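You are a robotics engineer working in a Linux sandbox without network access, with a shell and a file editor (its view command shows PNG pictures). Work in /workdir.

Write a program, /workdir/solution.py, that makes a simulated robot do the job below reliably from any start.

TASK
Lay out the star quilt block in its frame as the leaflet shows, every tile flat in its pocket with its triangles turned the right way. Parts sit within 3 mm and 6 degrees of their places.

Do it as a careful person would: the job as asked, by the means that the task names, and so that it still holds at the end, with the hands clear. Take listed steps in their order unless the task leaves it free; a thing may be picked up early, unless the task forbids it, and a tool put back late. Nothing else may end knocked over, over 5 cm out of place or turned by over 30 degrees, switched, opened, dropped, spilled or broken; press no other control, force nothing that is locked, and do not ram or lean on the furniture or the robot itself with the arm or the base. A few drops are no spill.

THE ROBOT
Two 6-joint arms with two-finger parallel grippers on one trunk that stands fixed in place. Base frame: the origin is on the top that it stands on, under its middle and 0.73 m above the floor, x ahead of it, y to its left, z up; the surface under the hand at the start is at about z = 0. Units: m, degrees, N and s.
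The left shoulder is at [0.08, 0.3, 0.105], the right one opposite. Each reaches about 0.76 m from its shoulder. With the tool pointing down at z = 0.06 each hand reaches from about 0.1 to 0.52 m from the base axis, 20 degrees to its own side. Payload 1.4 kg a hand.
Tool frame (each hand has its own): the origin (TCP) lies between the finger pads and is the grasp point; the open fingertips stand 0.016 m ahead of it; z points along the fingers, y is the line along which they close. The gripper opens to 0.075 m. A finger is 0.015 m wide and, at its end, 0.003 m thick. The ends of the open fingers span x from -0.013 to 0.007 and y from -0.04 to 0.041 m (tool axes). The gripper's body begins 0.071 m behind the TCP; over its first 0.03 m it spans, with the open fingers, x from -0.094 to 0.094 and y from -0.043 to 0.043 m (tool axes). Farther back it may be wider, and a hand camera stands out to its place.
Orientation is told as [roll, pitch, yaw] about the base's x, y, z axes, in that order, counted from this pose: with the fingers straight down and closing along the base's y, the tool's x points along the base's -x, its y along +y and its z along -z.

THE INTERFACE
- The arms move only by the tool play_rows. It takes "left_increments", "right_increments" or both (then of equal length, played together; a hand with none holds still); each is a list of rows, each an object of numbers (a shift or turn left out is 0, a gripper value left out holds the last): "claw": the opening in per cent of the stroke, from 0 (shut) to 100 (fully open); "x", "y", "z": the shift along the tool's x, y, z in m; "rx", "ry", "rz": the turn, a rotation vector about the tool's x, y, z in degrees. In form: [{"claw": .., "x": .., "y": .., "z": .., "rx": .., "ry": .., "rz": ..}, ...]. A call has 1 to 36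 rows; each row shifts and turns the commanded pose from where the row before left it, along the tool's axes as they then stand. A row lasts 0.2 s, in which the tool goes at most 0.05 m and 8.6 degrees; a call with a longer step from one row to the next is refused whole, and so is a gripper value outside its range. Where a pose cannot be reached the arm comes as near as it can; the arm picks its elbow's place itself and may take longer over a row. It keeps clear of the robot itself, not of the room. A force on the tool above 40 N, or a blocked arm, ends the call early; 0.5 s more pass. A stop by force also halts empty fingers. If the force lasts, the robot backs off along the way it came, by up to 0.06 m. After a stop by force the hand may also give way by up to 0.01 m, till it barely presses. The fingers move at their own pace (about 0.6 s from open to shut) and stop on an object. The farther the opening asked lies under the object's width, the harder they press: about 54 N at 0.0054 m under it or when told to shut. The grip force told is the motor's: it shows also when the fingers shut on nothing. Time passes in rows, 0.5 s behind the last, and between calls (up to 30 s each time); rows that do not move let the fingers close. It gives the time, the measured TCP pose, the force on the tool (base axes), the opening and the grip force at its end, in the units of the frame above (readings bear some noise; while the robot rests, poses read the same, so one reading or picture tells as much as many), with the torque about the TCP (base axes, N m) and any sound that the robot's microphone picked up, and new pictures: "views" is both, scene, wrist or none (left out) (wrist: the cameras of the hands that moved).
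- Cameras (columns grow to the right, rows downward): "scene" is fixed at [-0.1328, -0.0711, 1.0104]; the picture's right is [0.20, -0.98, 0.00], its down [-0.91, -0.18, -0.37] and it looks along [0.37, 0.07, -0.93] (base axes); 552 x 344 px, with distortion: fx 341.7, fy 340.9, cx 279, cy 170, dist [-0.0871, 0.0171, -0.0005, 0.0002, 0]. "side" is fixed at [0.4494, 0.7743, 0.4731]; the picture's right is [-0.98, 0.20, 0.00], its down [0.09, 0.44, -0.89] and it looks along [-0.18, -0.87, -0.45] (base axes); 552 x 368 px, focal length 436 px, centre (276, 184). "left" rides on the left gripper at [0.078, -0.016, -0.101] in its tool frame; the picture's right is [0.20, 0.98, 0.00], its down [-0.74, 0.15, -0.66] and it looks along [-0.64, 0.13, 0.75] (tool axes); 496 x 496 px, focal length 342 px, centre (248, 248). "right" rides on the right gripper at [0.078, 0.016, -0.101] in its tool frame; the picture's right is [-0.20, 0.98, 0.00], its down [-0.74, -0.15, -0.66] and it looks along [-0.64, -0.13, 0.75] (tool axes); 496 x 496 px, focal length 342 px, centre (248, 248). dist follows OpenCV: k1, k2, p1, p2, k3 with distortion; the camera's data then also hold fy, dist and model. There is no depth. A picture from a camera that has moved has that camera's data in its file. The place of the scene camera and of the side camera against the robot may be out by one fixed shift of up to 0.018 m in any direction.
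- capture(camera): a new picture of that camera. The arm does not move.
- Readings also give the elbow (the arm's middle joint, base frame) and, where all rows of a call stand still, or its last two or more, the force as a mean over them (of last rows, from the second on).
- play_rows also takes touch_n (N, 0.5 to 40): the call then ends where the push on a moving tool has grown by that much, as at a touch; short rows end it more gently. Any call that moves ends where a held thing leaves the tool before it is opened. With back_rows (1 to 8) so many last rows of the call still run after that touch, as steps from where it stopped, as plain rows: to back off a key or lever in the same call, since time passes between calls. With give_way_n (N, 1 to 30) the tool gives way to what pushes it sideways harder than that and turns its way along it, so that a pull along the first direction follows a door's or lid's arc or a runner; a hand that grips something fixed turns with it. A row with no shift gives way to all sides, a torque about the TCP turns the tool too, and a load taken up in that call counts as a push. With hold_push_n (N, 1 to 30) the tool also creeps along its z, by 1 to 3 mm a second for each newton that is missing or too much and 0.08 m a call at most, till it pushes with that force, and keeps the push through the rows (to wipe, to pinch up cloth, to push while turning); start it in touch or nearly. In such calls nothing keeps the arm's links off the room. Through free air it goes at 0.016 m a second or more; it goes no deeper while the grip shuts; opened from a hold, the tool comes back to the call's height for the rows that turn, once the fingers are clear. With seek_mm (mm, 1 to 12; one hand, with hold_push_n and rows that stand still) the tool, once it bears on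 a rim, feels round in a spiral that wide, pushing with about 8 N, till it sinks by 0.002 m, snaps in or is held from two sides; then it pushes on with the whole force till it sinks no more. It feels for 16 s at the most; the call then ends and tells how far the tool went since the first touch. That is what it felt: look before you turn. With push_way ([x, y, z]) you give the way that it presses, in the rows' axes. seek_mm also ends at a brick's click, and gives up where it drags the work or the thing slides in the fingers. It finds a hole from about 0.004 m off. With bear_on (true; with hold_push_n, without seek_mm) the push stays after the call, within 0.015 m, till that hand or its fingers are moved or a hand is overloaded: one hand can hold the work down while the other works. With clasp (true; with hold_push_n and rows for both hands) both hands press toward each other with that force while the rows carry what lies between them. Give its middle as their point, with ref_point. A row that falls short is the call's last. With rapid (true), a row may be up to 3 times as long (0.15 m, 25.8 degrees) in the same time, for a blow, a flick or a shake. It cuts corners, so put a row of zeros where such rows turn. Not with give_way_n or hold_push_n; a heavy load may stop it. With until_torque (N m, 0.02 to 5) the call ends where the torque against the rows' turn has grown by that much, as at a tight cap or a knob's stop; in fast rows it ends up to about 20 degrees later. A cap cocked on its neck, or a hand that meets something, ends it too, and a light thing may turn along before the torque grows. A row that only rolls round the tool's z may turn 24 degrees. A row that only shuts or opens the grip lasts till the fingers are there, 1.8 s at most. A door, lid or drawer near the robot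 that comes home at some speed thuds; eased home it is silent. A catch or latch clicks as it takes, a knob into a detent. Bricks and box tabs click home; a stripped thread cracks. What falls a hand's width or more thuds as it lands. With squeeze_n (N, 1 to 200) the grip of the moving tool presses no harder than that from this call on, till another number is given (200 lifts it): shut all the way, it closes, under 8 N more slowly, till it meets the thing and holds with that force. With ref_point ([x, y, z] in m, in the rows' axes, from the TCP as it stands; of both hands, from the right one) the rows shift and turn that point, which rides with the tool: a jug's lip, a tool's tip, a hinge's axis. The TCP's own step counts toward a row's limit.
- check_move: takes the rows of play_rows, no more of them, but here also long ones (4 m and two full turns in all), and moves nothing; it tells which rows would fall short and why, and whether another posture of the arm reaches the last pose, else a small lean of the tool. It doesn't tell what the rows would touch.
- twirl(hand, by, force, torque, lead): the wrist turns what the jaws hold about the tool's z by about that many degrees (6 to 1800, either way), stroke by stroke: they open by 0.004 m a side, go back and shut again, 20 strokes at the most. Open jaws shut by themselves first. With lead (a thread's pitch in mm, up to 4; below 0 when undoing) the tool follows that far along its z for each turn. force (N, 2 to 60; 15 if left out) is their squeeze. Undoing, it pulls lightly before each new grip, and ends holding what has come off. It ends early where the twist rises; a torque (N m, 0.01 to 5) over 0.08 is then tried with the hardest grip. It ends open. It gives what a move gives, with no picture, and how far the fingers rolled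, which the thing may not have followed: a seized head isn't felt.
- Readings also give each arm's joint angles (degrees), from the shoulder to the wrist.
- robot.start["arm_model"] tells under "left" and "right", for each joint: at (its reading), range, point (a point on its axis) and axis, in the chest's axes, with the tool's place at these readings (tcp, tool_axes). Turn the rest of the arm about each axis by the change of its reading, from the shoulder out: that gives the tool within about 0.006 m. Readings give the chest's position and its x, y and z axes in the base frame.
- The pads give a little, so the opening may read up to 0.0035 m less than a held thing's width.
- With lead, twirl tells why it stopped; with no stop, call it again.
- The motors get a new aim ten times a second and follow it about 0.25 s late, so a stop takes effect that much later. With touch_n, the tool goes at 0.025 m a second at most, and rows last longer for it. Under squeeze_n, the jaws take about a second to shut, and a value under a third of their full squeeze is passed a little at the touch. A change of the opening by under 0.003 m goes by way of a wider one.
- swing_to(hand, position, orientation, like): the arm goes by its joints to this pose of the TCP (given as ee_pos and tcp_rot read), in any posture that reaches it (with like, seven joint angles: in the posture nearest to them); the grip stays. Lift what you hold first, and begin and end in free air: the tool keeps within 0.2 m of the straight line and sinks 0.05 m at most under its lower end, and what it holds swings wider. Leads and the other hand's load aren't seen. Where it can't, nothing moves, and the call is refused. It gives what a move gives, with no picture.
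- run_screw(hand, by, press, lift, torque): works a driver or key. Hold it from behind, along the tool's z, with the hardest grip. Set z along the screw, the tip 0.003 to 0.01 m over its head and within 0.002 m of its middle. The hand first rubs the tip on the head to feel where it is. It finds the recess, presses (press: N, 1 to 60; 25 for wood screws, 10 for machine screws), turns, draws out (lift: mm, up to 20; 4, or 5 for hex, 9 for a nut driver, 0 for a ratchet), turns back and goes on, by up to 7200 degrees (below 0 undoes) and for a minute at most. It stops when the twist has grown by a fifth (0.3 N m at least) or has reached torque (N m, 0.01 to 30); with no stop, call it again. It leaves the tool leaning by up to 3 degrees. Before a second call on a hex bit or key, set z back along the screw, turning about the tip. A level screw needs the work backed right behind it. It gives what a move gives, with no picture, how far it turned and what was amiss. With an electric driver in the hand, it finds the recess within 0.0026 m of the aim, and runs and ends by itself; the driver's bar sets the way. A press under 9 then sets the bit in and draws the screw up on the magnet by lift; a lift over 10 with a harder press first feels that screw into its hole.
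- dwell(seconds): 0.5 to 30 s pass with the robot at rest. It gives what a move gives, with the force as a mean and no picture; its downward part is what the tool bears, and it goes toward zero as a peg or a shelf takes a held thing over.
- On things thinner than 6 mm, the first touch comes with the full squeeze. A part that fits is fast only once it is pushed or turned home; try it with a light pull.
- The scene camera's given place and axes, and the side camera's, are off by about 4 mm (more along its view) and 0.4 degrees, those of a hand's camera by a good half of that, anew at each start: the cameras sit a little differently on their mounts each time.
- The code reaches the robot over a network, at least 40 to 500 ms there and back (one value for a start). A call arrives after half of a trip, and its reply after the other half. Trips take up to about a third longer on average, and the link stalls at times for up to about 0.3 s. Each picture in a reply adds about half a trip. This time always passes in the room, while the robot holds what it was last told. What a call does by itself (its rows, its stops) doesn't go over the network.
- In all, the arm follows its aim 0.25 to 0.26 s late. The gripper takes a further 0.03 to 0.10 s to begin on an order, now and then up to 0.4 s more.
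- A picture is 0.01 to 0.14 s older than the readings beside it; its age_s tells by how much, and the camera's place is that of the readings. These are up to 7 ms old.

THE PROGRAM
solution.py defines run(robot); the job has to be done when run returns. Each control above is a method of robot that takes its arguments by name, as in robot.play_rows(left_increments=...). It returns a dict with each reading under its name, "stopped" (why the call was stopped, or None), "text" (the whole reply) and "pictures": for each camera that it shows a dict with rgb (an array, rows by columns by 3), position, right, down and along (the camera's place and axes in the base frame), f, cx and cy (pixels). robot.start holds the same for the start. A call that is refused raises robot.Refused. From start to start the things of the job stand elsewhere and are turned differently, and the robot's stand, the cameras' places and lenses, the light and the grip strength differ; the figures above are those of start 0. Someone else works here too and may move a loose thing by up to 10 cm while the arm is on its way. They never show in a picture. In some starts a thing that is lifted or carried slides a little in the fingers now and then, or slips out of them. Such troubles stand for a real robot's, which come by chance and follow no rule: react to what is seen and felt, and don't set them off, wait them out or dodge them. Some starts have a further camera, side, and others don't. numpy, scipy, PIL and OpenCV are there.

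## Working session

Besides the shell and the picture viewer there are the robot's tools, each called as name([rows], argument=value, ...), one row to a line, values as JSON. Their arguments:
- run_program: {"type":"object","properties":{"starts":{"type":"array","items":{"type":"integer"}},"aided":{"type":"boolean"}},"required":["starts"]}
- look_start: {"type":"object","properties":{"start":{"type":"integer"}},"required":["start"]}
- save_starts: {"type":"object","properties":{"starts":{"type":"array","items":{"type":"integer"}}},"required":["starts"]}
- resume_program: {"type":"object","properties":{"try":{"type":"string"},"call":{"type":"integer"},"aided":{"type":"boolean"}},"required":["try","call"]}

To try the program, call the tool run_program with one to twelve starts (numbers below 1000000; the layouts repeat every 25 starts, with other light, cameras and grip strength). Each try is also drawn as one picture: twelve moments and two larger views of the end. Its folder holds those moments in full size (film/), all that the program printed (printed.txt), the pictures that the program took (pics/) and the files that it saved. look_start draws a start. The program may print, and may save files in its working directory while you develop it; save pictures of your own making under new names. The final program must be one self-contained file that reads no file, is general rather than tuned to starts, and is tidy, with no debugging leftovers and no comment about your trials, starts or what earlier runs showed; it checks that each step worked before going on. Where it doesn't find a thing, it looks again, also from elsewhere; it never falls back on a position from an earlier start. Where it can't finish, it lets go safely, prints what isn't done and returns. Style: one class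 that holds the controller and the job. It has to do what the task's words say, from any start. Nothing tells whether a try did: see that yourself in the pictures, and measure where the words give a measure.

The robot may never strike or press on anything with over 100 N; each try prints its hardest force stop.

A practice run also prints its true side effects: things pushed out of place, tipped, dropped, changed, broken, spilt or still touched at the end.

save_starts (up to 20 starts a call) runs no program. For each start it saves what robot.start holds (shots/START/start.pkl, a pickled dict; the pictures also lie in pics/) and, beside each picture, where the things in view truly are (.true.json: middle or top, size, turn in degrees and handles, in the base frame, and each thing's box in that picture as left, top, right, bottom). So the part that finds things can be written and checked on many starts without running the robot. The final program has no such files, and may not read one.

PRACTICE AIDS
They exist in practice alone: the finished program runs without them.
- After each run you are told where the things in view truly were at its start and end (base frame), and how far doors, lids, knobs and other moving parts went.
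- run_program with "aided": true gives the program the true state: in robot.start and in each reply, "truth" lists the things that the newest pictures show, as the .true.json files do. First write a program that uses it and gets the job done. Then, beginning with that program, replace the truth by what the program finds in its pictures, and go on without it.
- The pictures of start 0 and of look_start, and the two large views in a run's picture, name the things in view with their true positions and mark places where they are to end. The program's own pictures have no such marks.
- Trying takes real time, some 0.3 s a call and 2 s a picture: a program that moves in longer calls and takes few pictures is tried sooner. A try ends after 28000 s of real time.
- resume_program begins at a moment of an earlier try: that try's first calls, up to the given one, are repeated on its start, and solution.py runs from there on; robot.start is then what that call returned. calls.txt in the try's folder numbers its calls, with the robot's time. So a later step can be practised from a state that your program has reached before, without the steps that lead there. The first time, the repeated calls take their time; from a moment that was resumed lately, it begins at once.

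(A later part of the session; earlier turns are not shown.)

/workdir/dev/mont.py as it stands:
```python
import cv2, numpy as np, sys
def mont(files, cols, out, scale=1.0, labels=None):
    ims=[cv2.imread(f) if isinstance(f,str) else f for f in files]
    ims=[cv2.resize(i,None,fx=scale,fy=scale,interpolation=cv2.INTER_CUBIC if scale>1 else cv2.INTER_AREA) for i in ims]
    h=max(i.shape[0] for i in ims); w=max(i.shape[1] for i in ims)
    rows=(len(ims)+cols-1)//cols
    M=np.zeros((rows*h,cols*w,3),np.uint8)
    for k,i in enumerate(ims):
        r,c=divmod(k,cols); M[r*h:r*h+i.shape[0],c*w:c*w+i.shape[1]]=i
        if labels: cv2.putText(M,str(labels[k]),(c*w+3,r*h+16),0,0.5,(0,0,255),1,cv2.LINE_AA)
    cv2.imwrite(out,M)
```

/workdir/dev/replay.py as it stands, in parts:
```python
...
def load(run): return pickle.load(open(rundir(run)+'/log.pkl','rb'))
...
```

View /workdir/runs/009_start13/film.png

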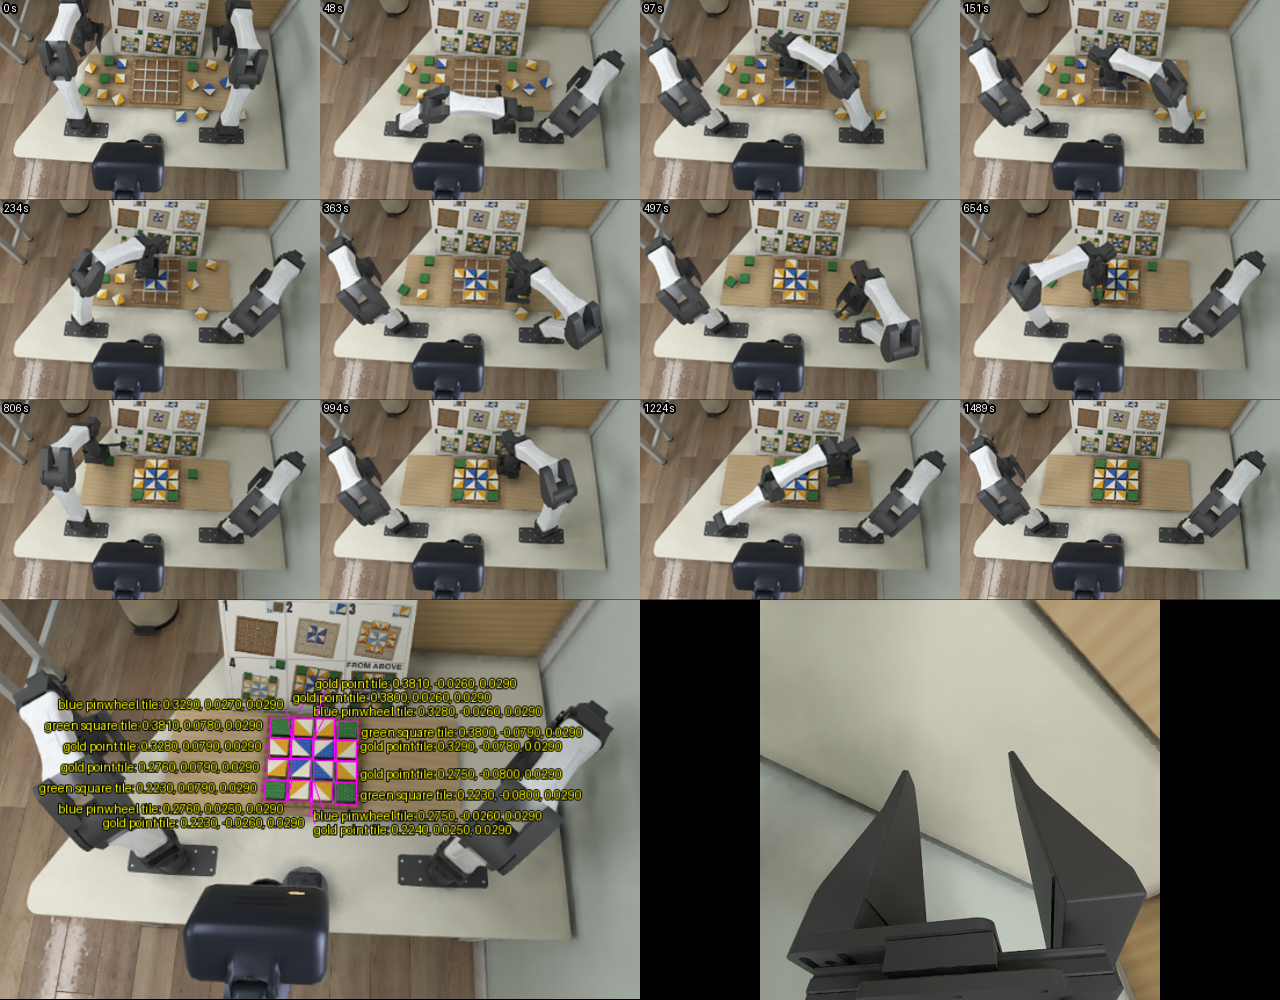

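```bash
cd /workdir; grep -v "look\|settle" runs/009_start13/notes.txt | cut -c1-170; grep -c look runs/009_start13/notes.txt
```

```text
26 FRAME (301.6 -0.3 0.0 y0.5 t0.0) fix [ 1.1  1.2 -0. ] [4, 7, 4]
26 PLAN blue left (134.2 -121.8 19.0 y-174.9 t0.0) rough grasp 0 (0, 0, 0) -> (2, 1) cpu 0.1
38  pick True width 0.043
55     lower 2 [ 0.4 -0.8 -0.4 -0.1 -0.   0. ] press [-1.3 -0.2  5. ] [-0.3, -0.4, 4.3]
60  let go (-25.9 26.1 29.0 y0.3 t0.0) seated known
60  insert True
60 PLAN blue right (306.3 -328.2 19.0 y30.6 t0.0) rough grasp 3 (0, 0, 0) -> (1, 2) cpu 0.1
72  pick True width 0.043
83     lower 2 [ 0.  -1.  -0.5  1.   0.6  0.4] press [ 1.2 -1.2  4.1] [1.2, 0.1, 2.4]
88  let go (26.1 -25.5 29.0 y-179.9 t0.0) seated known
88  insert True
88 PLAN blue right (269.1 -247.3 19.0 y-41.2 t0.0) rough grasp 0 (0, 0, 0) -> (2, 2) cpu 0.0
98  pick True width 0.043
116     lower 3 [-0.5 -0.4 -1.3 -0.5  0.  -0.6] press [0.8 1.5 6.4] [0.9, 2.8, 4.3]
136     lower 3 [-0.5 -0.4 -1.1 -0.6  0.4  0.6] press [0.6 1.7 4.2] [0.2, 2.7, 5.6]
146     lower 3 [ 0.7 -1.  -0.4 -0.1 -0.3 -0.3] press [-0.5  2.2  5.3] [2.6, 3.0, 4.9]
151  let go (-26.8 -25.6 29.0 y89.9 t0.0) seated known
151  insert True
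151 PLAN blue left (378.4 168.2 18.9 y88.1 t0.0) rough grasp 0 (0, 0, 0) -> (1, 1) cpu 0.0
169  pick True width 0.043
182     lower 2 [-0.6 -0.5 -0.2 -0.6  0.9 -1. ] press [-1.9 -1.1  3.5] [1.7, -1.7, 2.4]
187  let go (21.8 32.7 46.4 y-90.4 t4.0) loose known
187  insert False
187 PLAN blue left (323.1 31.9 46.4 y-90.0 t4.0)  grasp 1 (0, 0, 0) -> (1, 1) cpu 0.0
195  pick False width 0.049
195 PLAN gold left (348.3 315.7 21.6 y-111.1 t0.0)  grasp 0 (0, 0, 0) -> (1, 0) cpu 0.2
207  pick True width 0.043
219     lower 2 [-0.7  0.9  0.6 -0.6  0.4  0.1] press [-0.7 -0.9  4.5] [-0.4, -0.9, 2.9]
224  let go (26.3 78.0 29.0 y-90.4 t0.0) seated known
224  insert True
224 PLAN gold left (193.2 164.3 19.0 y-149.3 t0.0) rough grasp 1 (0, 0, 0) -> (3, 2) cpu 0.2
236  pick True width 0.043
251     lower 2 [-0.2 -0.5  0.3  0.7 -0.   0.2] press [-1.9  0.4  6.5] [2.8, -3.2, 1.9]
256  let go (-78.5 -25.8 29.0 y-89.8 t0.0) seated known
256  insert True
256 PLAN gold left (300.5 170.0 20.0 y92.2 t0.0)  grasp 3 (0, 0, 0) -> (3, 1) cpu 0.1
268  pick True width 0.043
280     lower 2 [-0.4 -0.2  0.  -0.1 -0.1 -0.1] press [-1.5  0.6  4.9] [-0.4, -0.2, 2.2]
285  let go (-78.2 26.1 29.0 y0.0 t0.0) seated known
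285  insert True
285 PLAN gold right (395.0 -261.1 19.0 y167.6 t0.0) rough grasp 1 (0, 0, 0) -> (1, 3) cpu 0.1
297  pick True width 0.043
300  insert False
306     lower 1 [-0.3 -0.9 -0.1  0.1  0.2  0.2] press [0.1 2.1 2.3] [-0.7, -0.1, 2.3]
310  let go (-77.5 -207.1 20.9 y-90.2 t0.0) loose known
310 PLAN gold right (286.5 -170.9 19.0 y37.2 t0.0) rough grasp 0 (0, 0, 0) -> (2, 3) cpu 0.1
319  pick True width 0.043
331     lower 2 [ 0.6 -0.2 -0.2 -0.  -0.2 -0.6] press [-0.8  2.3  2.3] [1.8, 0.2, 3.3]
336  let go (-27.0 -78.9 29.0 y90.2 t0.0) seated known
336  insert True
336 PLAN blue right (273.4 29.6 27.2 y0.4 t0.0)  grasp 0 (0, 0, 0) -> (2, 1) cpu 0.0
339  pick False width 0.075
339 PLAN gold right (223.8 -206.5 20.9 y-89.6 t0.0)  grasp 2 (-10, 0, 0) -> (0, 2) cpu 0.1
353  pick True width 0.043
356  insert False
361     lower 1 [-1.2  1.8  0.2 -0.1  0.7  0. ] press [-0.2 -0.5  1.9] [0.4, -0.3, 1.1]
365  let go (1.9 -169.4 21.1 y-180.0 t0.0) loose known
365 PLAN gold right (304.1 -167.7 21.1 y-179.2 t0.0)  grasp 3 (-10, 0, 0) -> (0, 1) cpu 0.1
376  pick True width 0.043
385     lower 2 [ 0.5  1.  -0.1 -0.2 -0.3 -0.7] press [ 0.7 -2.4  2.8] [0.5, -0.2, 4.6]
390  let go (77.9 26.1 29.0 y90.3 t0.0) seated known
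390  insert True
390 PLAN gold left (218.3 241.7 19.0 y-174.8 t0.0) rough grasp 2 (0, 0, 0) -> (2, 0) cpu 0.1
402  pick True width 0.043
422     lower 3 [ 0.  -0.3 -0.5 -0.3  0.5 -0.4] press [-1.9  1.3  4.9] [-0.5, -0.3, 2.0]
427  let go (-26.1 78.6 29.0 y178.7 t0.0) seated known
427  insert True
427 PLAN gold left (153.7 -207.2 15.5 y146.9 t13.7)  grasp 2 (-20, 0, 0) -> (0, 2) cpu 0.0
428  pick False width 0.05
428 PLAN gold left (153.7 -207.2 15.5 y146.9 t13.7)  grasp 1 (-20, 0, 0) -> (0, 2) cpu 0.0
431  pick False width 0.05
431 PLAN gold right (153.7 -207.2 15.5 y146.9 t13.7)  grasp 0 (0, 0, 0) -> (1, 3) cpu 0.0
437  pick False width 0.05
437 PLAN gold right (153.7 -207.2 15.5 y146.9 t13.7)  grasp 3 (-10, 0, 0) -> (0, 2) cpu 0.1
441  pick False width 0.05
441 PLAN gold right (153.7 -207.2 15.5 y146.9 t13.7)  grasp 2 (-10, 0, 0) -> (0, 2) cpu 0.0
445  pick False width 0.05
445 PLAN gold right (153.7 -207.2 15.5 y146.9 t13.7)  grasp 3 (0, 0, 0) -> (0, 2) cpu 0.0
449  pick False width 0.05
449 PLAN gold right (153.7 -207.2 15.5 y146.9 t13.7)  grasp 0 (-10, 0, 0) -> (1, 3) cpu 0.0
453  pick False width 0.05
453 PLAN gold right (153.7 -207.2 15.5 y146.9 t13.7)  grasp 3 (-20, 0, 0) -> (0, 2) cpu 0.3
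457  pick False width 0.05
457 PLAN gold right (153.7 -207.2 15.5 y146.9 t13.7)  grasp 0 (10, 0, 0) -> (1, 3) cpu 0.3
461  pick False width 0.05
461 PLAN gold right (153.7 -207.2 15.5 y146.9 t13.7)  grasp 0 (-20, 0, 0) -> (1, 3) cpu 0.3
465  pick False width 0.05
465 PLAN gold right (153.7 -207.2 15.5 y146.9 t13.7)  grasp 2 (-20, 0, 0) -> (0, 2) cpu 0.3
469  pick False width 0.05
469 PLAN gold right (153.7 -207.2 15.5 y146.9 t13.7)  grasp 2 (0, 0, 0) -> (0, 2) cpu 0.3
474 SHORT ["right hand out of reach, approached as far as the arm can: row 1 (row 1: the arm would meet the robot's body; short by 0.008 m and 0.0 degrees)"]
476 SHORT ["right hand out of reach, approached as far as the arm can: row 2 (row 2: the arm would meet the robot's body; short by 0.008 m and 0.0 degrees)"]
478 SHORT ["right hand out of reach, approached as far as the arm can: row 1 (row 1: the arm would meet the robot's body; short by 0.009 m and 0.0 degrees)"]
480 SHORT ["right hand out of reach, approached as far as the arm can: row 1 (row 1: the arm would meet the robot's body; short by 0.009 m and 0.0 degrees)"]
482 SHORT ["right hand out of reach, approached as far as the arm can: row 1 (row 1: the arm would meet the robot's body; short by 0.009 m and 0.0 degrees)"]
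483  pick False width 0.06
483 PLAN gold right (141.6 -349.9 19.0 y0.0 t0.0) rough grasp 3 (-10, 0, 0) -> (0, 2) cpu 0.3
487  pick False width 0.06
487 PLAN gold right (153.3 -208.2 16.7 y146.3 t13.1)  grasp 3 (20, 0, 0) -> (1, 3) cpu 0.3
496 SHORT ["right hand out of reach, approached as far as the arm can: row 2 (row 2: the arm would meet the robot's body; short by 0.005 m and 0.0 degrees)"]
497  pick False width 0.06
497 PLAN gold right (141.6 -349.9 19.0 y0.0 t0.0) rough grasp 0 (0, 0, 0) -> (1, 3) cpu 0.3
502  pick False width 0.06
502 PLAN gold right (141.6 -349.9 19.0 y0.0 t0.0) rough grasp 0 (-10, 0, 0) -> (1, 3) cpu 0.3
507  pick False width 0.06
507 PLAN gold right (141.6 -349.9 19.0 y0.0 t0.0) rough grasp 0 (10, 0, 0) -> (1, 3) cpu 0.3
512  pick False width 0.06
512 PLAN gold right (141.6 -349.9 19.0 y0.0 t0.0) rough grasp 3 (0, 0, 0) -> (0, 2) cpu 0.3
513  pick False width 0.06
513 PLAN gold right (141.6 -349.9 19.0 y0.0 t0.0) rough grasp 1 (0, 0, 0) -> (1, 3) cpu 0.3
518  pick False width 0.06
518 PLAN gold right (141.6 -349.9 19.0 y0.0 t0.0) rough grasp 0 (-20, 0, 0) -> (1, 3) cpu 0.3
523  pick False width 0.06
523 PLAN gold right (141.6 -349.9 19.0 y0.0 t0.0) rough grasp 3 (-20, 0, 0) -> (0, 2) cpu 0.2
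528  pick False width 0.06
528 PLAN gold right (141.6 -349.9 19.0 y0.0 t0.0) rough grasp 1 (10, 0, 0) -> (1, 3) cpu 0.2
533  pick False width 0.06
533 PLAN gold right (141.6 -349.9 19.0 y0.0 t0.0) rough grasp 3 (20, 0, 0) -> (1, 3) cpu 0.2
533  pick False width 0.06
533 PLAN gold right (152.2 -208.6 18.5 y146.9 t11.6)  grasp 3 (10, 0, 0) -> (132.7 -121.9 10.0 y90.5 t0.0) cpu 0.3
538  pick False width 0.06
538 PLAN gold right (152.2 -208.6 18.5 y146.9 t11.6)  grasp 2 (10, 0, 0) -> (132.3 -81.9 10.0 y-89.5 t0.0) cpu 0.3
543  pick False width 0.06
543 PLAN gold right (141.6 -349.9 19.0 y0.0 t0.0) rough grasp 3 (10, 0, 0) -> (132.7 -121.9 10.0 y90.5 t0.0) cpu 0.3
543  pick False width 0.06
543 PLAN gold right (152.2 -208.6 18.5 y146.9 t11.6)  grasp 2 (20, 0, 0) -> (220.0 163.9 21.0 y0.5 t0.0) cpu 0.3
547 SHORT ["right hand out of reach, approached as far as the arm can: row 2 (row 2: the arm would meet the robot's body; short by 0.008 m and 1.0 degrees)"]
555  pick True width 0.0432
562     lower 2 [-0.  -0.6  0.1 -0.  -0.  -0.1] press [-0.7 -1.5  4.1] [0.1, 8.7, 0.4]
566  let go (-77.0 164.9 19.7 y0.0 t0.0) loose known
566 PLAN gold left (220.6 165.0 19.7 y0.8 t0.0)  grasp 3 (-10, 0, 0) -> (1, 3) cpu 0.3
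577  pick True width 0.043
592     lower 3 [0.6 0.2 0.4 0.4 0.6 0.1] press [-3.2  1.4  4.4] [0.7, -1.0, 1.9]
597  let go (25.7 -77.1 30.1 y-0.4 t0.5) loose known
597  insert False
597 PLAN gold right (327.9 -75.5 30.1 y0.4 t0.5)  grasp 1 (0, 0, 0) -> (1, 3) cpu 0.3
602  pick False width 0.075
602 PLAN gold left (326.1 82.7 27.3 y-89.8 t0.0)  grasp 1 (0, 0, 0) -> (1, 0) cpu 0.4
607  pick False width 0.075
607 PLAN gold right (141.6 -349.9 19.0 y0.0 t0.0) rough grasp 0 (20, 0, 0) -> (220.0 163.9 21.0 y-179.5 t0.0) cpu 0.3
613  pick False width 0.075
613 PLAN gold right (141.6 -349.9 19.0 y0.0 t0.0) rough grasp 0 (15, 0.011, 0) -> (133.1 -161.9 10.0 y90.5 t0.0) cpu 0.3
617  pick False width 0.075
617 PLAN gold right (141.6 -349.9 19.0 y0.0 t0.0) rough grasp 3 (15, 0.011, 0) -> (132.7 -121.9 10.0 y90.5 t0.0) cpu 0.4
617  pick False width 0.075
617 PLAN gold right (141.6 -349.9 19.0 y0.0 t0.0) rough grasp 1 (20, 0, 0) -> (220.0 163.9 21.0 y90.5 t0.0) cpu 0.3
621  pick False width 0.075
621 PLAN gold right (141.6 -349.9 19.0 y0.0 t0.0) rough grasp 0 (25, 0.011, 0) -> (220.0 163.9 21.0 y-179.5 t0.0) cpu 0.3
624  pick False width 0.075
624 PLAN gold right (154.6 -386.2 11.1 y9.5 t0.0)  grasp 3 (-10, 0, 0) -> (0, 2) cpu 0.0
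636  pick True width 0.043
649     lower 2 [ 0.1 -0.2  0.6 -0.1  0.5  0.4] press [-0.2 -1.4  4.4] [-1.1, 0.2, 1.3]
654  let go (78.9 -26.2 29.0 y179.9 t0.0) seated known
654  insert True
654 PLAN green left (298.6 245.3 18.0 y-87.3 t0.0)  grasp 0 (0, 0, 0) -> (3, 0) cpu 0.1
665  pick True width 0.043
675     lower 1 [-0.8  1.1 -0.1  0.1  0.2  0.2] press [-1.   0.2  2.3] [0.0, -0.2, 2.0]
680  let go (-77.9 78.9 29.0 y-0.1 t0.0) seated known
680  insert True
680 PLAN green left (236.4 333.7 19.0 y-29.3 t0.0) rough grasp 0 (0, 0, 0) -> (3, 3) cpu 0.1
683  pick False width 0.075
683 PLAN green left (277.0 308.5 17.3 y-32.0 t0.0)  grasp 1 (0, 0, 0) -> (3, 3) cpu 0.1
692  pick True width 0.043
710     lower 2 [-0.3 -0.4 -0.1  0.   0.1  0.3] press [-0.4  1.3  2.5] [0.2, -1.6, 0.2]
715  let go (-78.5 -79.3 29.0 y-0.2 t0.0) seated known
715  insert True
715 PLAN green right (383.9 -164.9 19.3 y-1.3 t0.0)  grasp 0 (-10, 0, 0) -> (0, 3) cpu 0.0
728  pick True width 0.043
745     lower 3 [-0.7  0.8 -0.4 -0.7  0.5 -0.7] press [ 1.9 -2.8  8.8] [5.3, 3.3, 5.0]
762     lower 3 [-0.5 -0.8 -0.1  0.5  0.6  0.5] press [ 0.9 -1.3  4.8] [0.3, 0.3, 0.7]
763  insert False
770     lower 1 [0.3 1.3 0.6 0.2 0.3 0.1] press [ 0.5 -1.9  3. ] [0.0, 0.0, 0.8]
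774  let go (41.1 -168.4 19.7 y90.0 t0.0) loose known
774 PLAN green right (343.3 -166.8 19.7 y90.6 t0.0)  grasp 0 (-10, 0, 0) -> (0, 3) cpu 0.0
788  pick True width 0.043
796     lower 1 [-0.9 -1.3  1.7  0.1 -0.2  0.1] press [ 1.5 -1.5  2.8] [0.9, 0.3, 2.3]
797  insert False
805     lower 2 [-0.2  1.2  1.1  0.   0.2  0.2] press [ 2.2 -2.3  3.5] [-1.8, -2.3, 1.3]
809  let go (41.2 -169.8 19.7 y90.3 t0.0) loose known
809 PLAN blue right (326.1 -20.7 28.0 y-179.0 t0.0)  grasp 3 (0, 0, 0) -> (1, 2) cpu 0.0
812  pick False width 0.075
812 PLAN gold right (328.2 -73.8 27.8 y0.5 t0.0)  grasp 1 (0, 0, 0) -> (1, 3) cpu 0.0
815  pick False width 0.075
815 PLAN gold left (325.7 83.2 27.7 y-90.0 t0.0)  grasp 1 (0, 0, 0) -> (1, 0) cpu 0.0
820  pick False width 0.075
820 PLAN green left (392.3 234.7 17.5 y1.8 t0.0)  grasp 1 (0, 0, 0) -> (0, 0) cpu 0.0
834  pick True width 0.043
863     lower 3 [-0.4  0.9  0.7  0.4  0.5  0.1] press [-0.8 -0.5  6.8] [3.2, -3.4, 3.2]
868  let go (78.9 78.0 29.0 y-0.3 t0.0) seated known
868  insert True
868 PLAN green right (342.9 -167.9 19.7 y90.8 t0.0)  grasp 0 (0, 0, 0) -> (0, 3) cpu 0.0
880  pick True width 0.043
883  insert False
889     lower 1 [-0.4  0.8  2.   0.2  0.4  0.3] press [ 2.2 -2.4  2.3] [2.5, 0.6, 0.3]
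893  let go (41.2 -167.7 19.4 y-0.9 t0.0) loose known
893 PLAN green right (343.4 -165.5 19.4 y-0.2 t0.0)  grasp 1 (0, 0, 0) -> (0, 3) cpu 0.0
906  pick True width 0.043
909  insert False
916     lower 2 [-1.   1.7  0.6  0.1  0.3  0.3] press [ 2.7 -4.2  3.8] [-3.0, -1.9, -0.6]
920  let go (42.2 -168.7 20.2 y-0.4 t0.0) loose known
920 PLAN green right (344.1 -166.7 20.2 y0.3 t0.0)  grasp 1 (0, 0, 0) -> (0, 3) cpu 0.0
930  pick True width 0.043
933  insert False
939     lower 2 [-0.1  1.6  1.7 -0.1  0.5 -0.1] press [ 1.8 -3.1  4.3] [0.0, 0.4, -0.2]
943  let go (41.3 -168.1 20.5 y0.5 t0.0) loose known
943 PLAN gold right (327.9 -74.0 27.3 y0.7 t0.0)  grasp 1 (0, 0, 0) -> (1, 3) cpu 0.0
946  pick False width 0.075
946 PLAN green right (343.5 -166.2 20.5 y1.3 t0.0)  grasp 0 (-10, 0, 0) -> (0, 3) cpu 0.0
958  pick True width 0.043
976     lower 2 [ 0.3 -1.1 -0.2  0.   0.1  0.1] press [ 2.8 -2.7  5.8] [1.7, 0.3, 4.2]
977  insert False
984     lower 1 [ 0.4  1.4  0.9 -0.2  0.  -0.3] press [ 1.8 -2.3  2.8] [1.4, 0.0, 2.0]
988  let go (40.5 -168.5 19.3 y91.1 t0.0) loose known
988 PLAN green right (342.6 -165.7 19.3 y91.9 t0.0)  grasp 0 (-10, 0, 0) -> (0, 3) cpu 0.0
1001  pick True width 0.043
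1016     lower 2 [ 0.1  0.1  0.8 -0.4  0.7 -0.3] press [ 0.4 -3.3  2.3] [-6.8, -4.6, -1.5]
1017  insert False
1025     lower 1 [-0.6  0.7  1.1 -0.1  0.1 -0. ] press [ 2.6 -4.4  2.7] [-2.5, -0.8, 1.1]
1029  let go (41.5 -169.4 19.7 y90.0 t0.0) loose known
1029 PLAN blue right (325.7 -20.8 28.3 y-179.0 t0.0)  grasp 3 (0, 0, 0) -> (1, 2) cpu 0.0
1032  pick False width 0.075
1032 PLAN gold right (327.7 -72.6 27.7 y0.5 t0.0)  grasp 1 (0, 0, 0) -> (1, 3) cpu 0.0
1035  pick False width 0.075
1035 PLAN green right (343.2 -166.5 19.7 y90.8 t0.0)  grasp 0 (0, 0, 0) -> (0, 3) cpu 0.3
1046  pick True width 0.043
1049  insert False
1054     lower 1 [-0.4  1.3  1.9  0.1  0.5  0.2] press [-0.1 -2.8  2. ] [-4.5, -2.9, -0.5]
1058  let go (40.6 -169.8 18.9 y-0.7 t0.0) loose known
1058 PLAN gold right (327.7 -73.3 27.4 y0.4 t0.0)  grasp 1 (0, 0, 0) -> (1, 3) cpu 0.0
1061  pick False width 0.075
1061 PLAN green right (342.8 -167.0 18.9 y0.1 t0.0)  grasp 1 (0, 0, 0) -> (0, 3) cpu 0.3
1075  pick True width 0.043
1078  insert False
1085     lower 2 [-1.4  1.7 -0.2 -0.3  0.6  0.4] press [ 1.7 -2.4  6.5] [2.4, 0.6, 2.9]
1089  let go (43.0 -169.9 20.3 y-1.0 t0.0) loose known
1089 PLAN green right (345.1 -167.5 20.3 y-0.2 t0.0)  grasp 1 (0, 0, 0) -> (0, 3) cpu 0.3
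1104  pick True width 0.043
1107  insert False
1113     lower 1 [ 0.5  0.9  0.4 -0.1  0.5  0.3] press [ 0.1 -2.8  4.2] [3.6, 0.9, 4.1]
1117  let go (40.9 -168.9 20.3 y-0.3 t0.0) loose known
1117 PLAN gold right (327.9 -73.6 27.2 y0.7 t0.0)  grasp 1 (-10, 0, 0) -> (1, 3) cpu 0.0
1120  pick False width 0.075
1120 PLAN green right (343.3 -166.4 20.3 y0.5 t0.0)  grasp 0 (0, 0, 0) -> (223.1 -166.1 21.0 y0.5 t0.0) cpu 0.3
1129  pick True width 0.043
1134     lower 1 [ 0.9 -1.2  0.6  0.1  0.2 -0. ] press [ 0.2 -3.   2.1] [2.5, 0.4, 0.0]
1138  let go (-79.7 -166.8 19.7 y-0.0 t0.0) loose known
1138 PLAN green left (222.3 -165.7 19.7 y0.8 t0.0)  grasp 3 (-20, 0, 0) -> (0, 3) cpu 0.0
1163  pick True width 0.043
1170  insert False
1177     lower 1 [ 2.5 -1.   0.7 -0.4 -0.3  0.1] press [-2.3  2.7 -1.7] [-3.3, 5.2, 0.2]
1181  let go (-0.5 -164.5 21.9 y-0.3 t0.0) loose known
1181 PLAN green left (301.4 -162.3 21.9 y0.4 t0.0)  grasp 3 (-20, 0, 0) -> (0, 3) cpu 0.0
1194  pick True width 0.0428
1209     lower 2 [-0.9  1.1 -4.6  1.2  0.1 -0. ] press [-1.1 -0.4  8.8] [0.7, -2.9, 3.8]
1210  insert False
1219     lower 2 [ 1.7  1.5 -0.1  0.2 -0.1  0.5] press [-1.6 -0.9  2.9] [2.1, -4.0, 2.1]
1223  let go (0.6 -170.2 22.1 y-0.3 t0.0) loose known
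1223 PLAN green left (302.3 -167.7 22.1 y0.2 t0.0)  grasp 3 (-20, 0, 0) -> (0, 3) cpu 0.0
1239  pick True width 0.043
1250  insert False
1258     lower 2 [ 0.4  1.   0.9  0.4 -0.   0.4] press [-2.6 -0.8  1.8] [1.7, -3.7, 0.9]
1262  let go (1.0 -170.7 21.4 y-0.3 t0.0) loose known
1262 PLAN green left (302.7 -168.4 21.4 y0.2 t0.0)  grasp 3 (-20, 0, 0) -> (0, 3) cpu 0.0
1278  pick True width 0.0428
1301     lower 3 [-1.6  0.1 -0.5  1.5  1.   0.5] press [-0.7 -0.4  3.4] [3.6, -4.1, 2.4]
1302  insert False
1309     lower 1 [ 1.7 -0.9 -0.3 -0.4 -0.2  0.3] press [-2.7  1.8 -2.7] [5.7, -10.0, 1.4]
1313  let go (-0.3 -166.4 21.0 y-0.1 t0.0) loose known
1313 PLAN green left (301.1 -163.9 21.0 y0.4 t0.0)  grasp 3 (-20, 0, 0) -> (0, 3) cpu 0.0
1329  pick True width 0.043
1344     lower 1 [-0.2 -0.3  0.4 -0.1 -0.1 -0.1] press [-0.2  2.3 -2.1] [2.5, -5.5, 5.4]
1345  insert False
1352     lower 1 [0.  0.6 0.1 0.  0.  0.4] press [ 0.   1.2 -1.1] [2.3, -5.1, 2.8]
1356  let go (2.5 -168.1 21.6 y-0.6 t0.0) loose known
1356 PLAN green left (304.1 -165.5 21.6 y-0.0 t0.0)  grasp 3 (-20, 0, 0) -> (0, 3) cpu 0.3
1367  pick True width 0.043
1380     lower 3 [-0.1 -0.1 -2.6  0.3  0.5 -0.2] press [-2.2 -0.   9.2] [0.8, -2.4, 4.4]
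1381  insert False
1390     lower 2 [ 0.3  0.5  0.  -0.   0.1  0.2] press [-0.6  1.   1.5] [1.6, -3.3, 1.5]
1394  let go (1.9 -169.6 21.2 y-0.5 t0.0) loose known
1394 PLAN green left (303.0 -167.0 21.2 y-0.0 t0.0)  grasp 3 (-20, 0, 0) -> (0, 3) cpu 0.3
1415  pick True width 0.0428
1426     lower 1 [ 0.5 -0.6 -0.2 -0.6 -0.1 -0.7] press [-0.7  0.8 -2.9] [2.2, -4.0, 0.6]
1427  insert False
1435     lower 1 [ 0.7  0.6  0.9 -0.1 -0.   0.2] press [0.5 1.7 1.3] [-1.7, 3.5, 0.5]
1439  let go (1.2 -168.7 21.1 y-0.4 t0.0) loose known
1439 PLAN green left (302.5 -166.0 21.1 y0.1 t0.0)  grasp 3 (-20, 0, 0) -> (0, 3) cpu 0.3
1451  pick True width 0.0428
1464  insert False
1471     lower 1 [ 1.1 -0.2  2.1 -0.1 -0.2  0.1] press [-0.3  2.6 -0.6] [2.2, -3.2, 1.7]
1475  let go (2.3 -169.2 20.7 y1.2 t0.0) loose known
1475 PLAN green left (303.9 -166.4 20.7 y1.7 t0.0)  grasp 3 (-20, 0, 0) -> (0, 3) cpu 0.4
1493  pick True width 0.043
1513     lower 3 [ 0.5  0.5 -2.   0.1  0.2  0. ] press [1.4 0.7 9.9] [2.2, -2.1, 5.2]
1518  let go (78.1 -78.1 29.0 y0.5 t0.0) seated known
1518  insert True
294
```

```bash
cd /workdir; n=runs/009_start13/notes.txt; awk '($1>=169&&$1<=195)||($1>=297&&$1<=300)||($1>=353&&$1<=356)||($1>=728&&$1<=763)||($1>=788&&$1<=797)||($1>=880&&$1<=883)' $n | cut -c1-175
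```

```text
169  pick True width 0.043
172   look left loc sup 151/0.87 strain 8 [ 1.7  1.7 -0.6 -0.1 -0.1  0.4] meas 0 tiles 14 held True (26.5 26.7 70.7 y-90.2 t1.0) cpu 0.1
174     settle True 2 [ 1.   0.6 -1.9  0.1 -0.1  0.5]
179     settle False 5 [ 1.3 -1.   2.2 -0.3 -0.3 -0.1]
180   look left loc sup 129/0.88 strain 5 [-1.5  0.1 -0.1  0.1  0.1 -0.2] meas 0 tiles 14 held True (26.6 26.9 37.1 y-89.0 t1.0) cpu 0.1
182     lower 2 [-0.6 -0.5 -0.2 -0.6  0.9 -1. ] press [-1.9 -1.1  3.5] [1.7, -1.7, 2.4]
183   look left loc sup 122/0.88 strain 4 [ 0.1 -0.4 -0.8  0.  -0.1  0. ] meas 0 tiles 14 held True (27.1 28.1 30.8 y-88.7 t1.9) cpu 0.2
187   look left loc sup 154/0.83 strain 1 [-0.6  0.  -0.4  0.1  0.1 -0.1] meas 1 tiles 15  cpu 0.1
187  let go (21.8 32.7 46.4 y-90.4 t4.0) loose known
187  insert False
187 PLAN blue left (323.1 31.9 46.4 y-90.0 t4.0)  grasp 1 (0, 0, 0) -> (1, 1) cpu 0.0
190   look left loc sup 125/0.79 strain 1 [-0.4  0.1 -0.6 -0.   0.1  0.1] meas 1 tiles 15  cpu 0.2
193     settle True 3 [-0.3 -0.3  1.3 -0.  -0.2 -0.2]
194   look left loc sup 128/0.87 strain 0 [ 0.2  0.2 -0.4 -0.   0.  -0. ] meas 1 tiles 15  cpu 0.1
195  pick False width 0.049
195 PLAN gold left (348.3 315.7 21.6 y-111.1 t0.0)  grasp 0 (0, 0, 0) -> (1, 0) cpu 0.2
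297  pick True width 0.043
300   look right loc sup 150/0.91 strain 3 [ 1.  -0.3 -0.3  0.2 -0.1  0. ] meas 1 tiles 14 held False (27.6 -78.7 67.5 y-0.8 t0.3) cpu 0.2
300  insert False
353  pick True width 0.043
356   look right loc sup 69/0.89 strain 2 [ 1.1  0.4 -1.1  0.1 -0.1 -0.1] meas 0 tiles 14 held False (77.4 -25.7 67.8 y180.0 t0.4) cpu 0.2
356  insert False
728  pick True width 0.043
731   look right loc sup 52/0.77 strain 1 [-0.2  0.5 -1.5 -0.2  0.2 -0. ] meas 1 tiles 15 held True (82.2 -81.1 69.6 y0.4 t1.0) cpu 0.2
733     settle True 2 [-0.5  0.8 -2.1  0.   0.  -0.1]
735     settle True 2 [ 0.2  0.6 -0.3  0.2 -0.   0.1]
736   look right loc sup 42/0.67 strain 4 [ 0.4  0.   0.1 -0.   0.  -0.3] meas 0 tiles 15 held True (77.5 -79.6 41.0 y-0.4 t0.6) cpu 0.2
741     settle True 5 [-0.5  0.4  2.1 -0.1 -0.  -0.1]
742   look right loc sup 39/0.66 strain 5 [-0.1  0.9 -0.2  0.   0.1 -0.2] meas 0 tiles 15 held True (79.1 -79.7 38.4 y0.6 t0.4) cpu 0.1
745     lower 3 [-0.7  0.8 -0.4 -0.7  0.5 -0.7] press [ 1.9 -2.8  8.8] [5.3, 3.3, 5.0]
746   look right loc sup 38/0.67 strain 1 [-0.2  0.3 -0.2 -0.   0.1 -0. ] meas 0 tiles 15 held True (84.9 -79.0 29.3 y0.9 t10.9) cpu 0.2
751     settle True 4 [ 0.1 -0.7  0.7  0.1 -0.3 -0.1]
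752   look right loc sup 52/0.77 strain 1 [-0.2  0.1 -1.1 -0.1  0.3 -0.1] meas 0 tiles 15 held True (74.4 -78.4 41.0 y-0.1 t10.1) cpu 0.1
756     settle True 4 [ 0.6  0.2 -0.2 -0.1  0.  -0.1]
757   look right loc sup 38/0.62 strain 1 [ 0.   0.4 -0.4 -0.   0.1 -0.1] meas 0 tiles 15 held True (77.7 -79.3 40.9 y-0.4 t0.8) cpu 0.2
758     settle True 1 [ 0.6 -0.2 -0.6  0.5 -0.2  0.1]
759   look right loc sup 40/0.66 strain 1 [-0.3  0.1  0.1  0.   0.  -0.1] meas 0 tiles 15 held True (78.1 -78.8 40.7 y-0.3 t0.8) cpu 0.1
762     lower 3 [-0.5 -0.8 -0.1  0.5  0.6  0.5] press [ 0.9 -1.3  4.8] [0.3, 0.3, 0.7]
763   look right loc sup 38/0.66 strain 1 [ 0.2  0.   0.4  0.  -0.1 -0.1] meas 0 tiles 15 held False (79.1 -78.2 28.7 y-0.4 t0.7) cpu 0.2
763  insert False
788  pick True width 0.043
791   look right loc sup 41/0.75 strain 2 [ 0.2 -0.9 -0.1 -0.2  0.   0.1] meas 1 tiles 15 held True (78.3 -79.7 68.7 y0.0 t0.6) cpu 0.1
793     settle True 2 [ 0.   0.3 -2.4  0.   0.1 -0.2]
794     settle True 1 [ 0.2 -0.5 -0.   0.   0.1 -0.2]
795   look right loc sup 27/0.72 strain 1 [-1.2 -0.5 -0.1 -0.1  0.2  0.1] meas 0 tiles 15 held True (79.7 -78.3 40.0 y-0.1 t0.1) cpu 0.1
796     lower 1 [-0.9 -1.3  1.7  0.1 -0.2  0.1] press [ 1.5 -1.5  2.8] [0.9, 0.3, 2.3]
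797   look right loc sup 21/0.67 strain 1 [-0.7 -0.  -0.2 -0.   0.1  0. ] meas 0 tiles 15 held False (80.1 -77.4 27.5 y-0.1 t0.2) cpu 0.2
797  insert False
880  pick True width 0.043
883   look right loc sup 122/0.88 strain 3 [-0.5 -0.3 -0.5 -0.1  0.   0.3] meas 1 tiles 15 held False (82.5 -82.4 69.8 y89.8 t0.5) cpu 0.2
883  insert False
```

```bash
cd /workdir/dev; time python replay.py 009 183 187 300 356 763 883; ls -la ../runs/009_start13/ | head -20; head -5 ../runs/009_start13/calls.txt
```

```text
total 106400
drwxr-xr-x  4 agent agent      4096 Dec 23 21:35 .
drwxr-xr-x 14 agent agent      4096 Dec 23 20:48 ..
-rw-r--r--  1 agent agent     34320 Jan  1  1970 calls.txt
drwxr-xr-x  2 agent agent      4096 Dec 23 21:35 film
-rw-r--r--  1 agent agent   1431436 Jan  1  1970 film.png
-rw-r--r--  1 agent agent 107296617 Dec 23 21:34 log.pkl
-rw-r--r--  1 agent agent     63239 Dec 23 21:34 notes.txt
drwxr-xr-x  2 agent agent     20480 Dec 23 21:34 pics
-rw-r--r--  1 agent agent        28 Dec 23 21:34 printed.txt
-rw-r--r--  1 agent agent     74612 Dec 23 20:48 solution.py
1 0.3 s check_move
2 3.3 s play_rows
3 3.4 s check_move
4 6.4 s play_rows
5 6.6 s capture
real	0m36.051s
user	0m34.798s
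sys	0m1.501s
```

View /workdir/view/a.png

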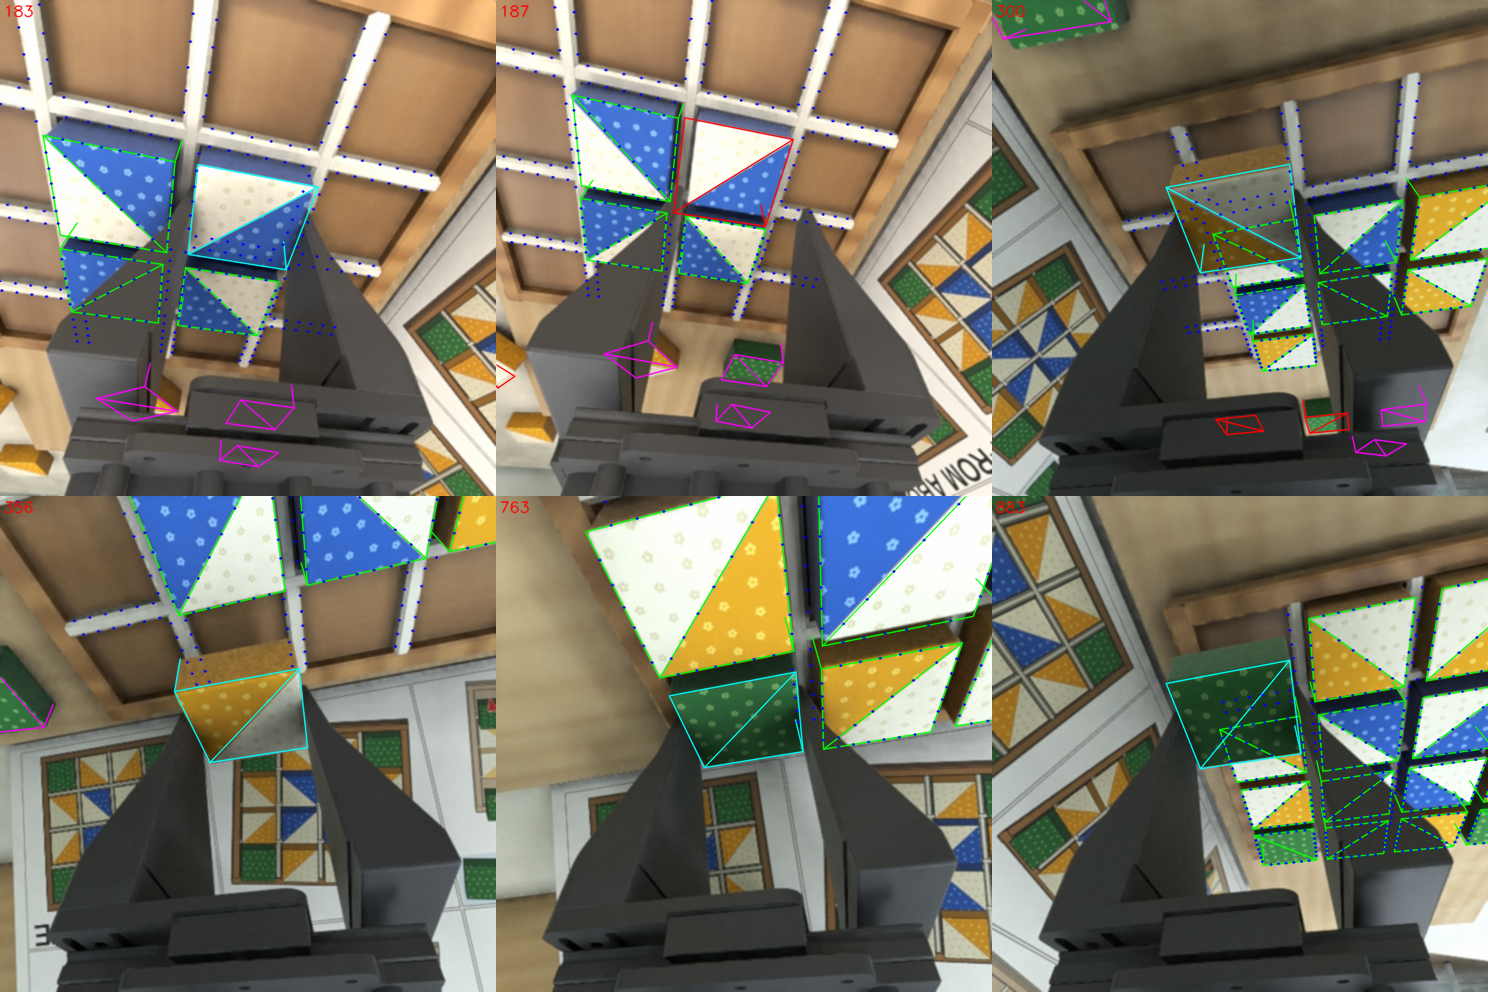

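```bash
df -h /workdir | tail -1; du -sh /workdir/runs/009_start13/*; ls /workdir/runs/009_start13/pics | head -8
```

```text
/dev/vda        252G  2.2G   79G   3% /
36K	/workdir/runs/009_start13/calls.txt
3.0M	/workdir/runs/009_start13/film
1.4M	/workdir/runs/009_start13/film.png
103M	/workdir/runs/009_start13/log.pkl
64K	/workdir/runs/009_start13/notes.txt
95M	/workdir/runs/009_start13/pics
4.0K	/workdir/runs/009_start13/printed.txt
76K	/workdir/runs/009_start13/solution.py
000_left.json
000_left.png
000_right.json
000_right.png
000_scene.json
000_scene.png
000_side.json
000_side.png
```

```bash
cd /workdir; n=runs/009_start13/notes.txt; awk '($1>=797&&$1<=820)||($1>=933&&$1<=946)||($1>=590&&$1<=607)||($1>=331&&$1<=339)' $n | cut -c1-175; cd dev; python - <<'E'
from replay import *
L=load('009')
o=L[299][2]; print(o.keys()); print(o['truth'][:2]); print(o['pictures']['right'].keys())
print([ (L[i][0], 'truth' in L[i][2], len(L[i][2].get('truth',[]))) for i in range(290,302)])
E
```

```text
331     lower 2 [ 0.6 -0.2 -0.2 -0.  -0.2 -0.6] press [-0.8  2.3  2.3] [1.8, 0.2, 3.3]
332   look right loc sup 74/0.89 strain 1 [ 0.2  0.5  0.3  0.1 -0.   0.1] meas 0 tiles 14 held True (-27.1 -78.8 28.8 y90.3 t0.4) cpu 0.1
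336   look right loc sup 133/0.86 strain 1 [-0.2  0.1  0.1 -0.1  0.1  0.1] meas 3 tiles 15  cpu 0.2
336  let go (-27.0 -78.9 29.0 y90.2 t0.0) seated known
336  insert True
336 PLAN blue right (273.4 29.6 27.2 y0.4 t0.0)  grasp 0 (0, 0, 0) -> (2, 1) cpu 0.0
339   look right loc sup 146/0.77 strain 7 [-0.8  1.6 -0.  -0.   0.1 -0. ] meas 3 tiles 15  cpu 0.1
339  pick False width 0.075
339 PLAN gold right (223.8 -206.5 20.9 y-89.6 t0.0)  grasp 2 (-10, 0, 0) -> (0, 2) cpu 0.1
592     lower 3 [0.6 0.2 0.4 0.4 0.6 0.1] press [-3.2  1.4  4.4] [0.7, -1.0, 1.9]
593   look left loc sup 64/0.86 strain 3 [-0.3 -0.8 -0.4 -0.1 -0.  -0. ] meas 0 tiles 15 held True (25.7 -77.1 30.1 y-0.4 t0.5) cpu 0.2
597   look left loc sup 75/0.87 strain 1 [ 0.3 -0.7  1.1 -0.2 -0.1  0. ] meas 0 tiles 16  cpu 0.1
597  let go (25.7 -77.1 30.1 y-0.4 t0.5) loose known
597  insert False
597 PLAN gold right (327.9 -75.5 30.1 y0.4 t0.5)  grasp 1 (0, 0, 0) -> (1, 3) cpu 0.3
602   look right loc sup 203/0.91 strain 1 [-0.8 -0.6 -0.4 -0.   0.1 -0.1] meas 4 tiles 16  cpu 0.2
602  pick False width 0.075
602 PLAN gold left (326.1 82.7 27.3 y-89.8 t0.0)  grasp 1 (0, 0, 0) -> (1, 0) cpu 0.4
607   look left loc sup 75/0.66 strain 2 [-0.6  1.4 -0.6  0.3  0.3 -0.1] meas 1 tiles 16  cpu 0.1
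607  pick False width 0.075
607 PLAN gold right (141.6 -349.9 19.0 y0.0 t0.0) rough grasp 0 (20, 0, 0) -> (220.0 163.9 21.0 y-179.5 t0.0) cpu 0.3
797   look right loc sup 21/0.67 strain 1 [-0.7 -0.  -0.2 -0.   0.1  0. ] meas 0 tiles 15 held False (80.1 -77.4 27.5 y-0.1 t0.2) cpu 0.2
797  insert False
802   look right loc sup 139/0.93 strain 4 [-0.8  0.7 -1.2 -0.   0.   0. ] meas 0 tiles 15 held False (44.2 -168.7 68.7 y90.1 t0.8) cpu 0.2
803     settle True 1 [-0.2  1.7 -1.2  0.1  0.1 -0. ]
805     lower 2 [-0.2  1.2  1.1  0.   0.2  0.2] press [ 2.2 -2.3  3.5] [-1.8, -2.3, 1.3]
809   look right loc sup 142/0.95 strain 1 [ 0.  -0.1 -0.9  0.  -0.  -0.1] meas 1 tiles 16  cpu 0.1
809  let go (41.2 -169.8 19.7 y90.3 t0.0) loose known
809 PLAN blue right (326.1 -20.7 28.0 y-179.0 t0.0)  grasp 3 (0, 0, 0) -> (1, 2) cpu 0.0
812   look right loc sup 164/0.78 strain 3 [-0.1 -0.7 -0.2 -0.   0.   0.2] meas 4 tiles 16  cpu 0.1
812  pick False width 0.075
812 PLAN gold right (328.2 -73.8 27.8 y0.5 t0.0)  grasp 1 (0, 0, 0) -> (1, 3) cpu 0.0
815   look right loc sup 188/0.89 strain 4 [-0.3  0.1 -0.2 -0.2  0.3  0.2] meas 4 tiles 16  cpu 0.1
815  pick False width 0.075
815 PLAN gold left (325.7 83.2 27.7 y-90.0 t0.0)  grasp 1 (0, 0, 0) -> (1, 0) cpu 0.0
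820   look left loc sup 85/0.68 strain 5 [ 0.3  1.6 -0.3  0.2  0.2  0.2] meas 1 tiles 16  cpu 0.1
820  pick False width 0.075
820 PLAN green left (392.3 234.7 17.5 y1.8 t0.0)  grasp 1 (0, 0, 0) -> (0, 0) cpu 0.0
933   look right loc sup 105/0.86 strain 0 [-0.3 -0.3 -0.5 -0.1  0.1  0. ] meas 1 tiles 15 held False (80.8 -82.4 69.9 y-0.3 t0.5) cpu 0.2
933  insert False
936   look right loc sup 94/0.94 strain 1 [-0.1 -0.  -0.  -0.  -0.1 -0.1] meas 0 tiles 15 held False (43.0 -167.7 68.5 y0.0 t0.3) cpu 0.2
937     settle True 1 [ 0.   1.8 -1.8 -0.   0.5 -0.2]
939     lower 2 [-0.1  1.6  1.7 -0.1  0.5 -0.1] press [ 1.8 -3.1  4.3] [0.0, 0.4, -0.2]
943   look right loc sup 96/0.95 strain 1 [-0.8 -0.7 -0.1 -0.1  0.2  0.1] meas 1 tiles 16  cpu 0.2
943  let go (41.3 -168.1 20.5 y0.5 t0.0) loose known
943 PLAN gold right (327.9 -74.0 27.3 y0.7 t0.0)  grasp 1 (0, 0, 0) -> (1, 3) cpu 0.0
946   look right loc sup 202/0.87 strain 1 [ 0.4  0.5 -0.3  0.1 -0.   0. ] meas 5 tiles 16  cpu 0.2
946  pick False width 0.075
946 PLAN green right (343.5 -166.2 20.5 y1.3 t0.0)  grasp 0 (-10, 0, 0) -> (0, 3) cpu 0.0
dict_keys(['stopped', 'text', 'taken', 'truth', 'pictures'])
[{'name': 'blue pinwheel tile', 'centre': [0.277, 0.026, 0.029], 'size': [0.044, 0.044, 0.02], 'yaw': -180.0, 'tilt': 0, 'foot_top_z': [0.019, 0.039]}, {'name': 'blue pinwheel tile', 'centre': [0.275, -0.026, 0.029], 'size': [0.044, 0.044, 0.02], 'yaw': -90.0, 'tilt': 0, 'foot_top_z': [0.019, 0.039]}]
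dict_keys(['position', 'right', 'down', 'along', 'f', 'cx', 'cy', 'age_s', 'rgb'])
[('play_rows', True, 16), ('play_rows', True, 16), ('capture', True, 16), ('play_rows', True, 16), ('play_rows', True, 16), ('play_rows', True, 16), ('play_rows', True, 16), ('check_move', True, 16), ('play_rows', True, 16), ('capture', True, 16), ('check_move', True, 16), ('play_rows', True, 16)]
```

```bash
cd /workdir/dev; python replay.py 009 336 597 602 607 809 820
```

```text
(no output)
```

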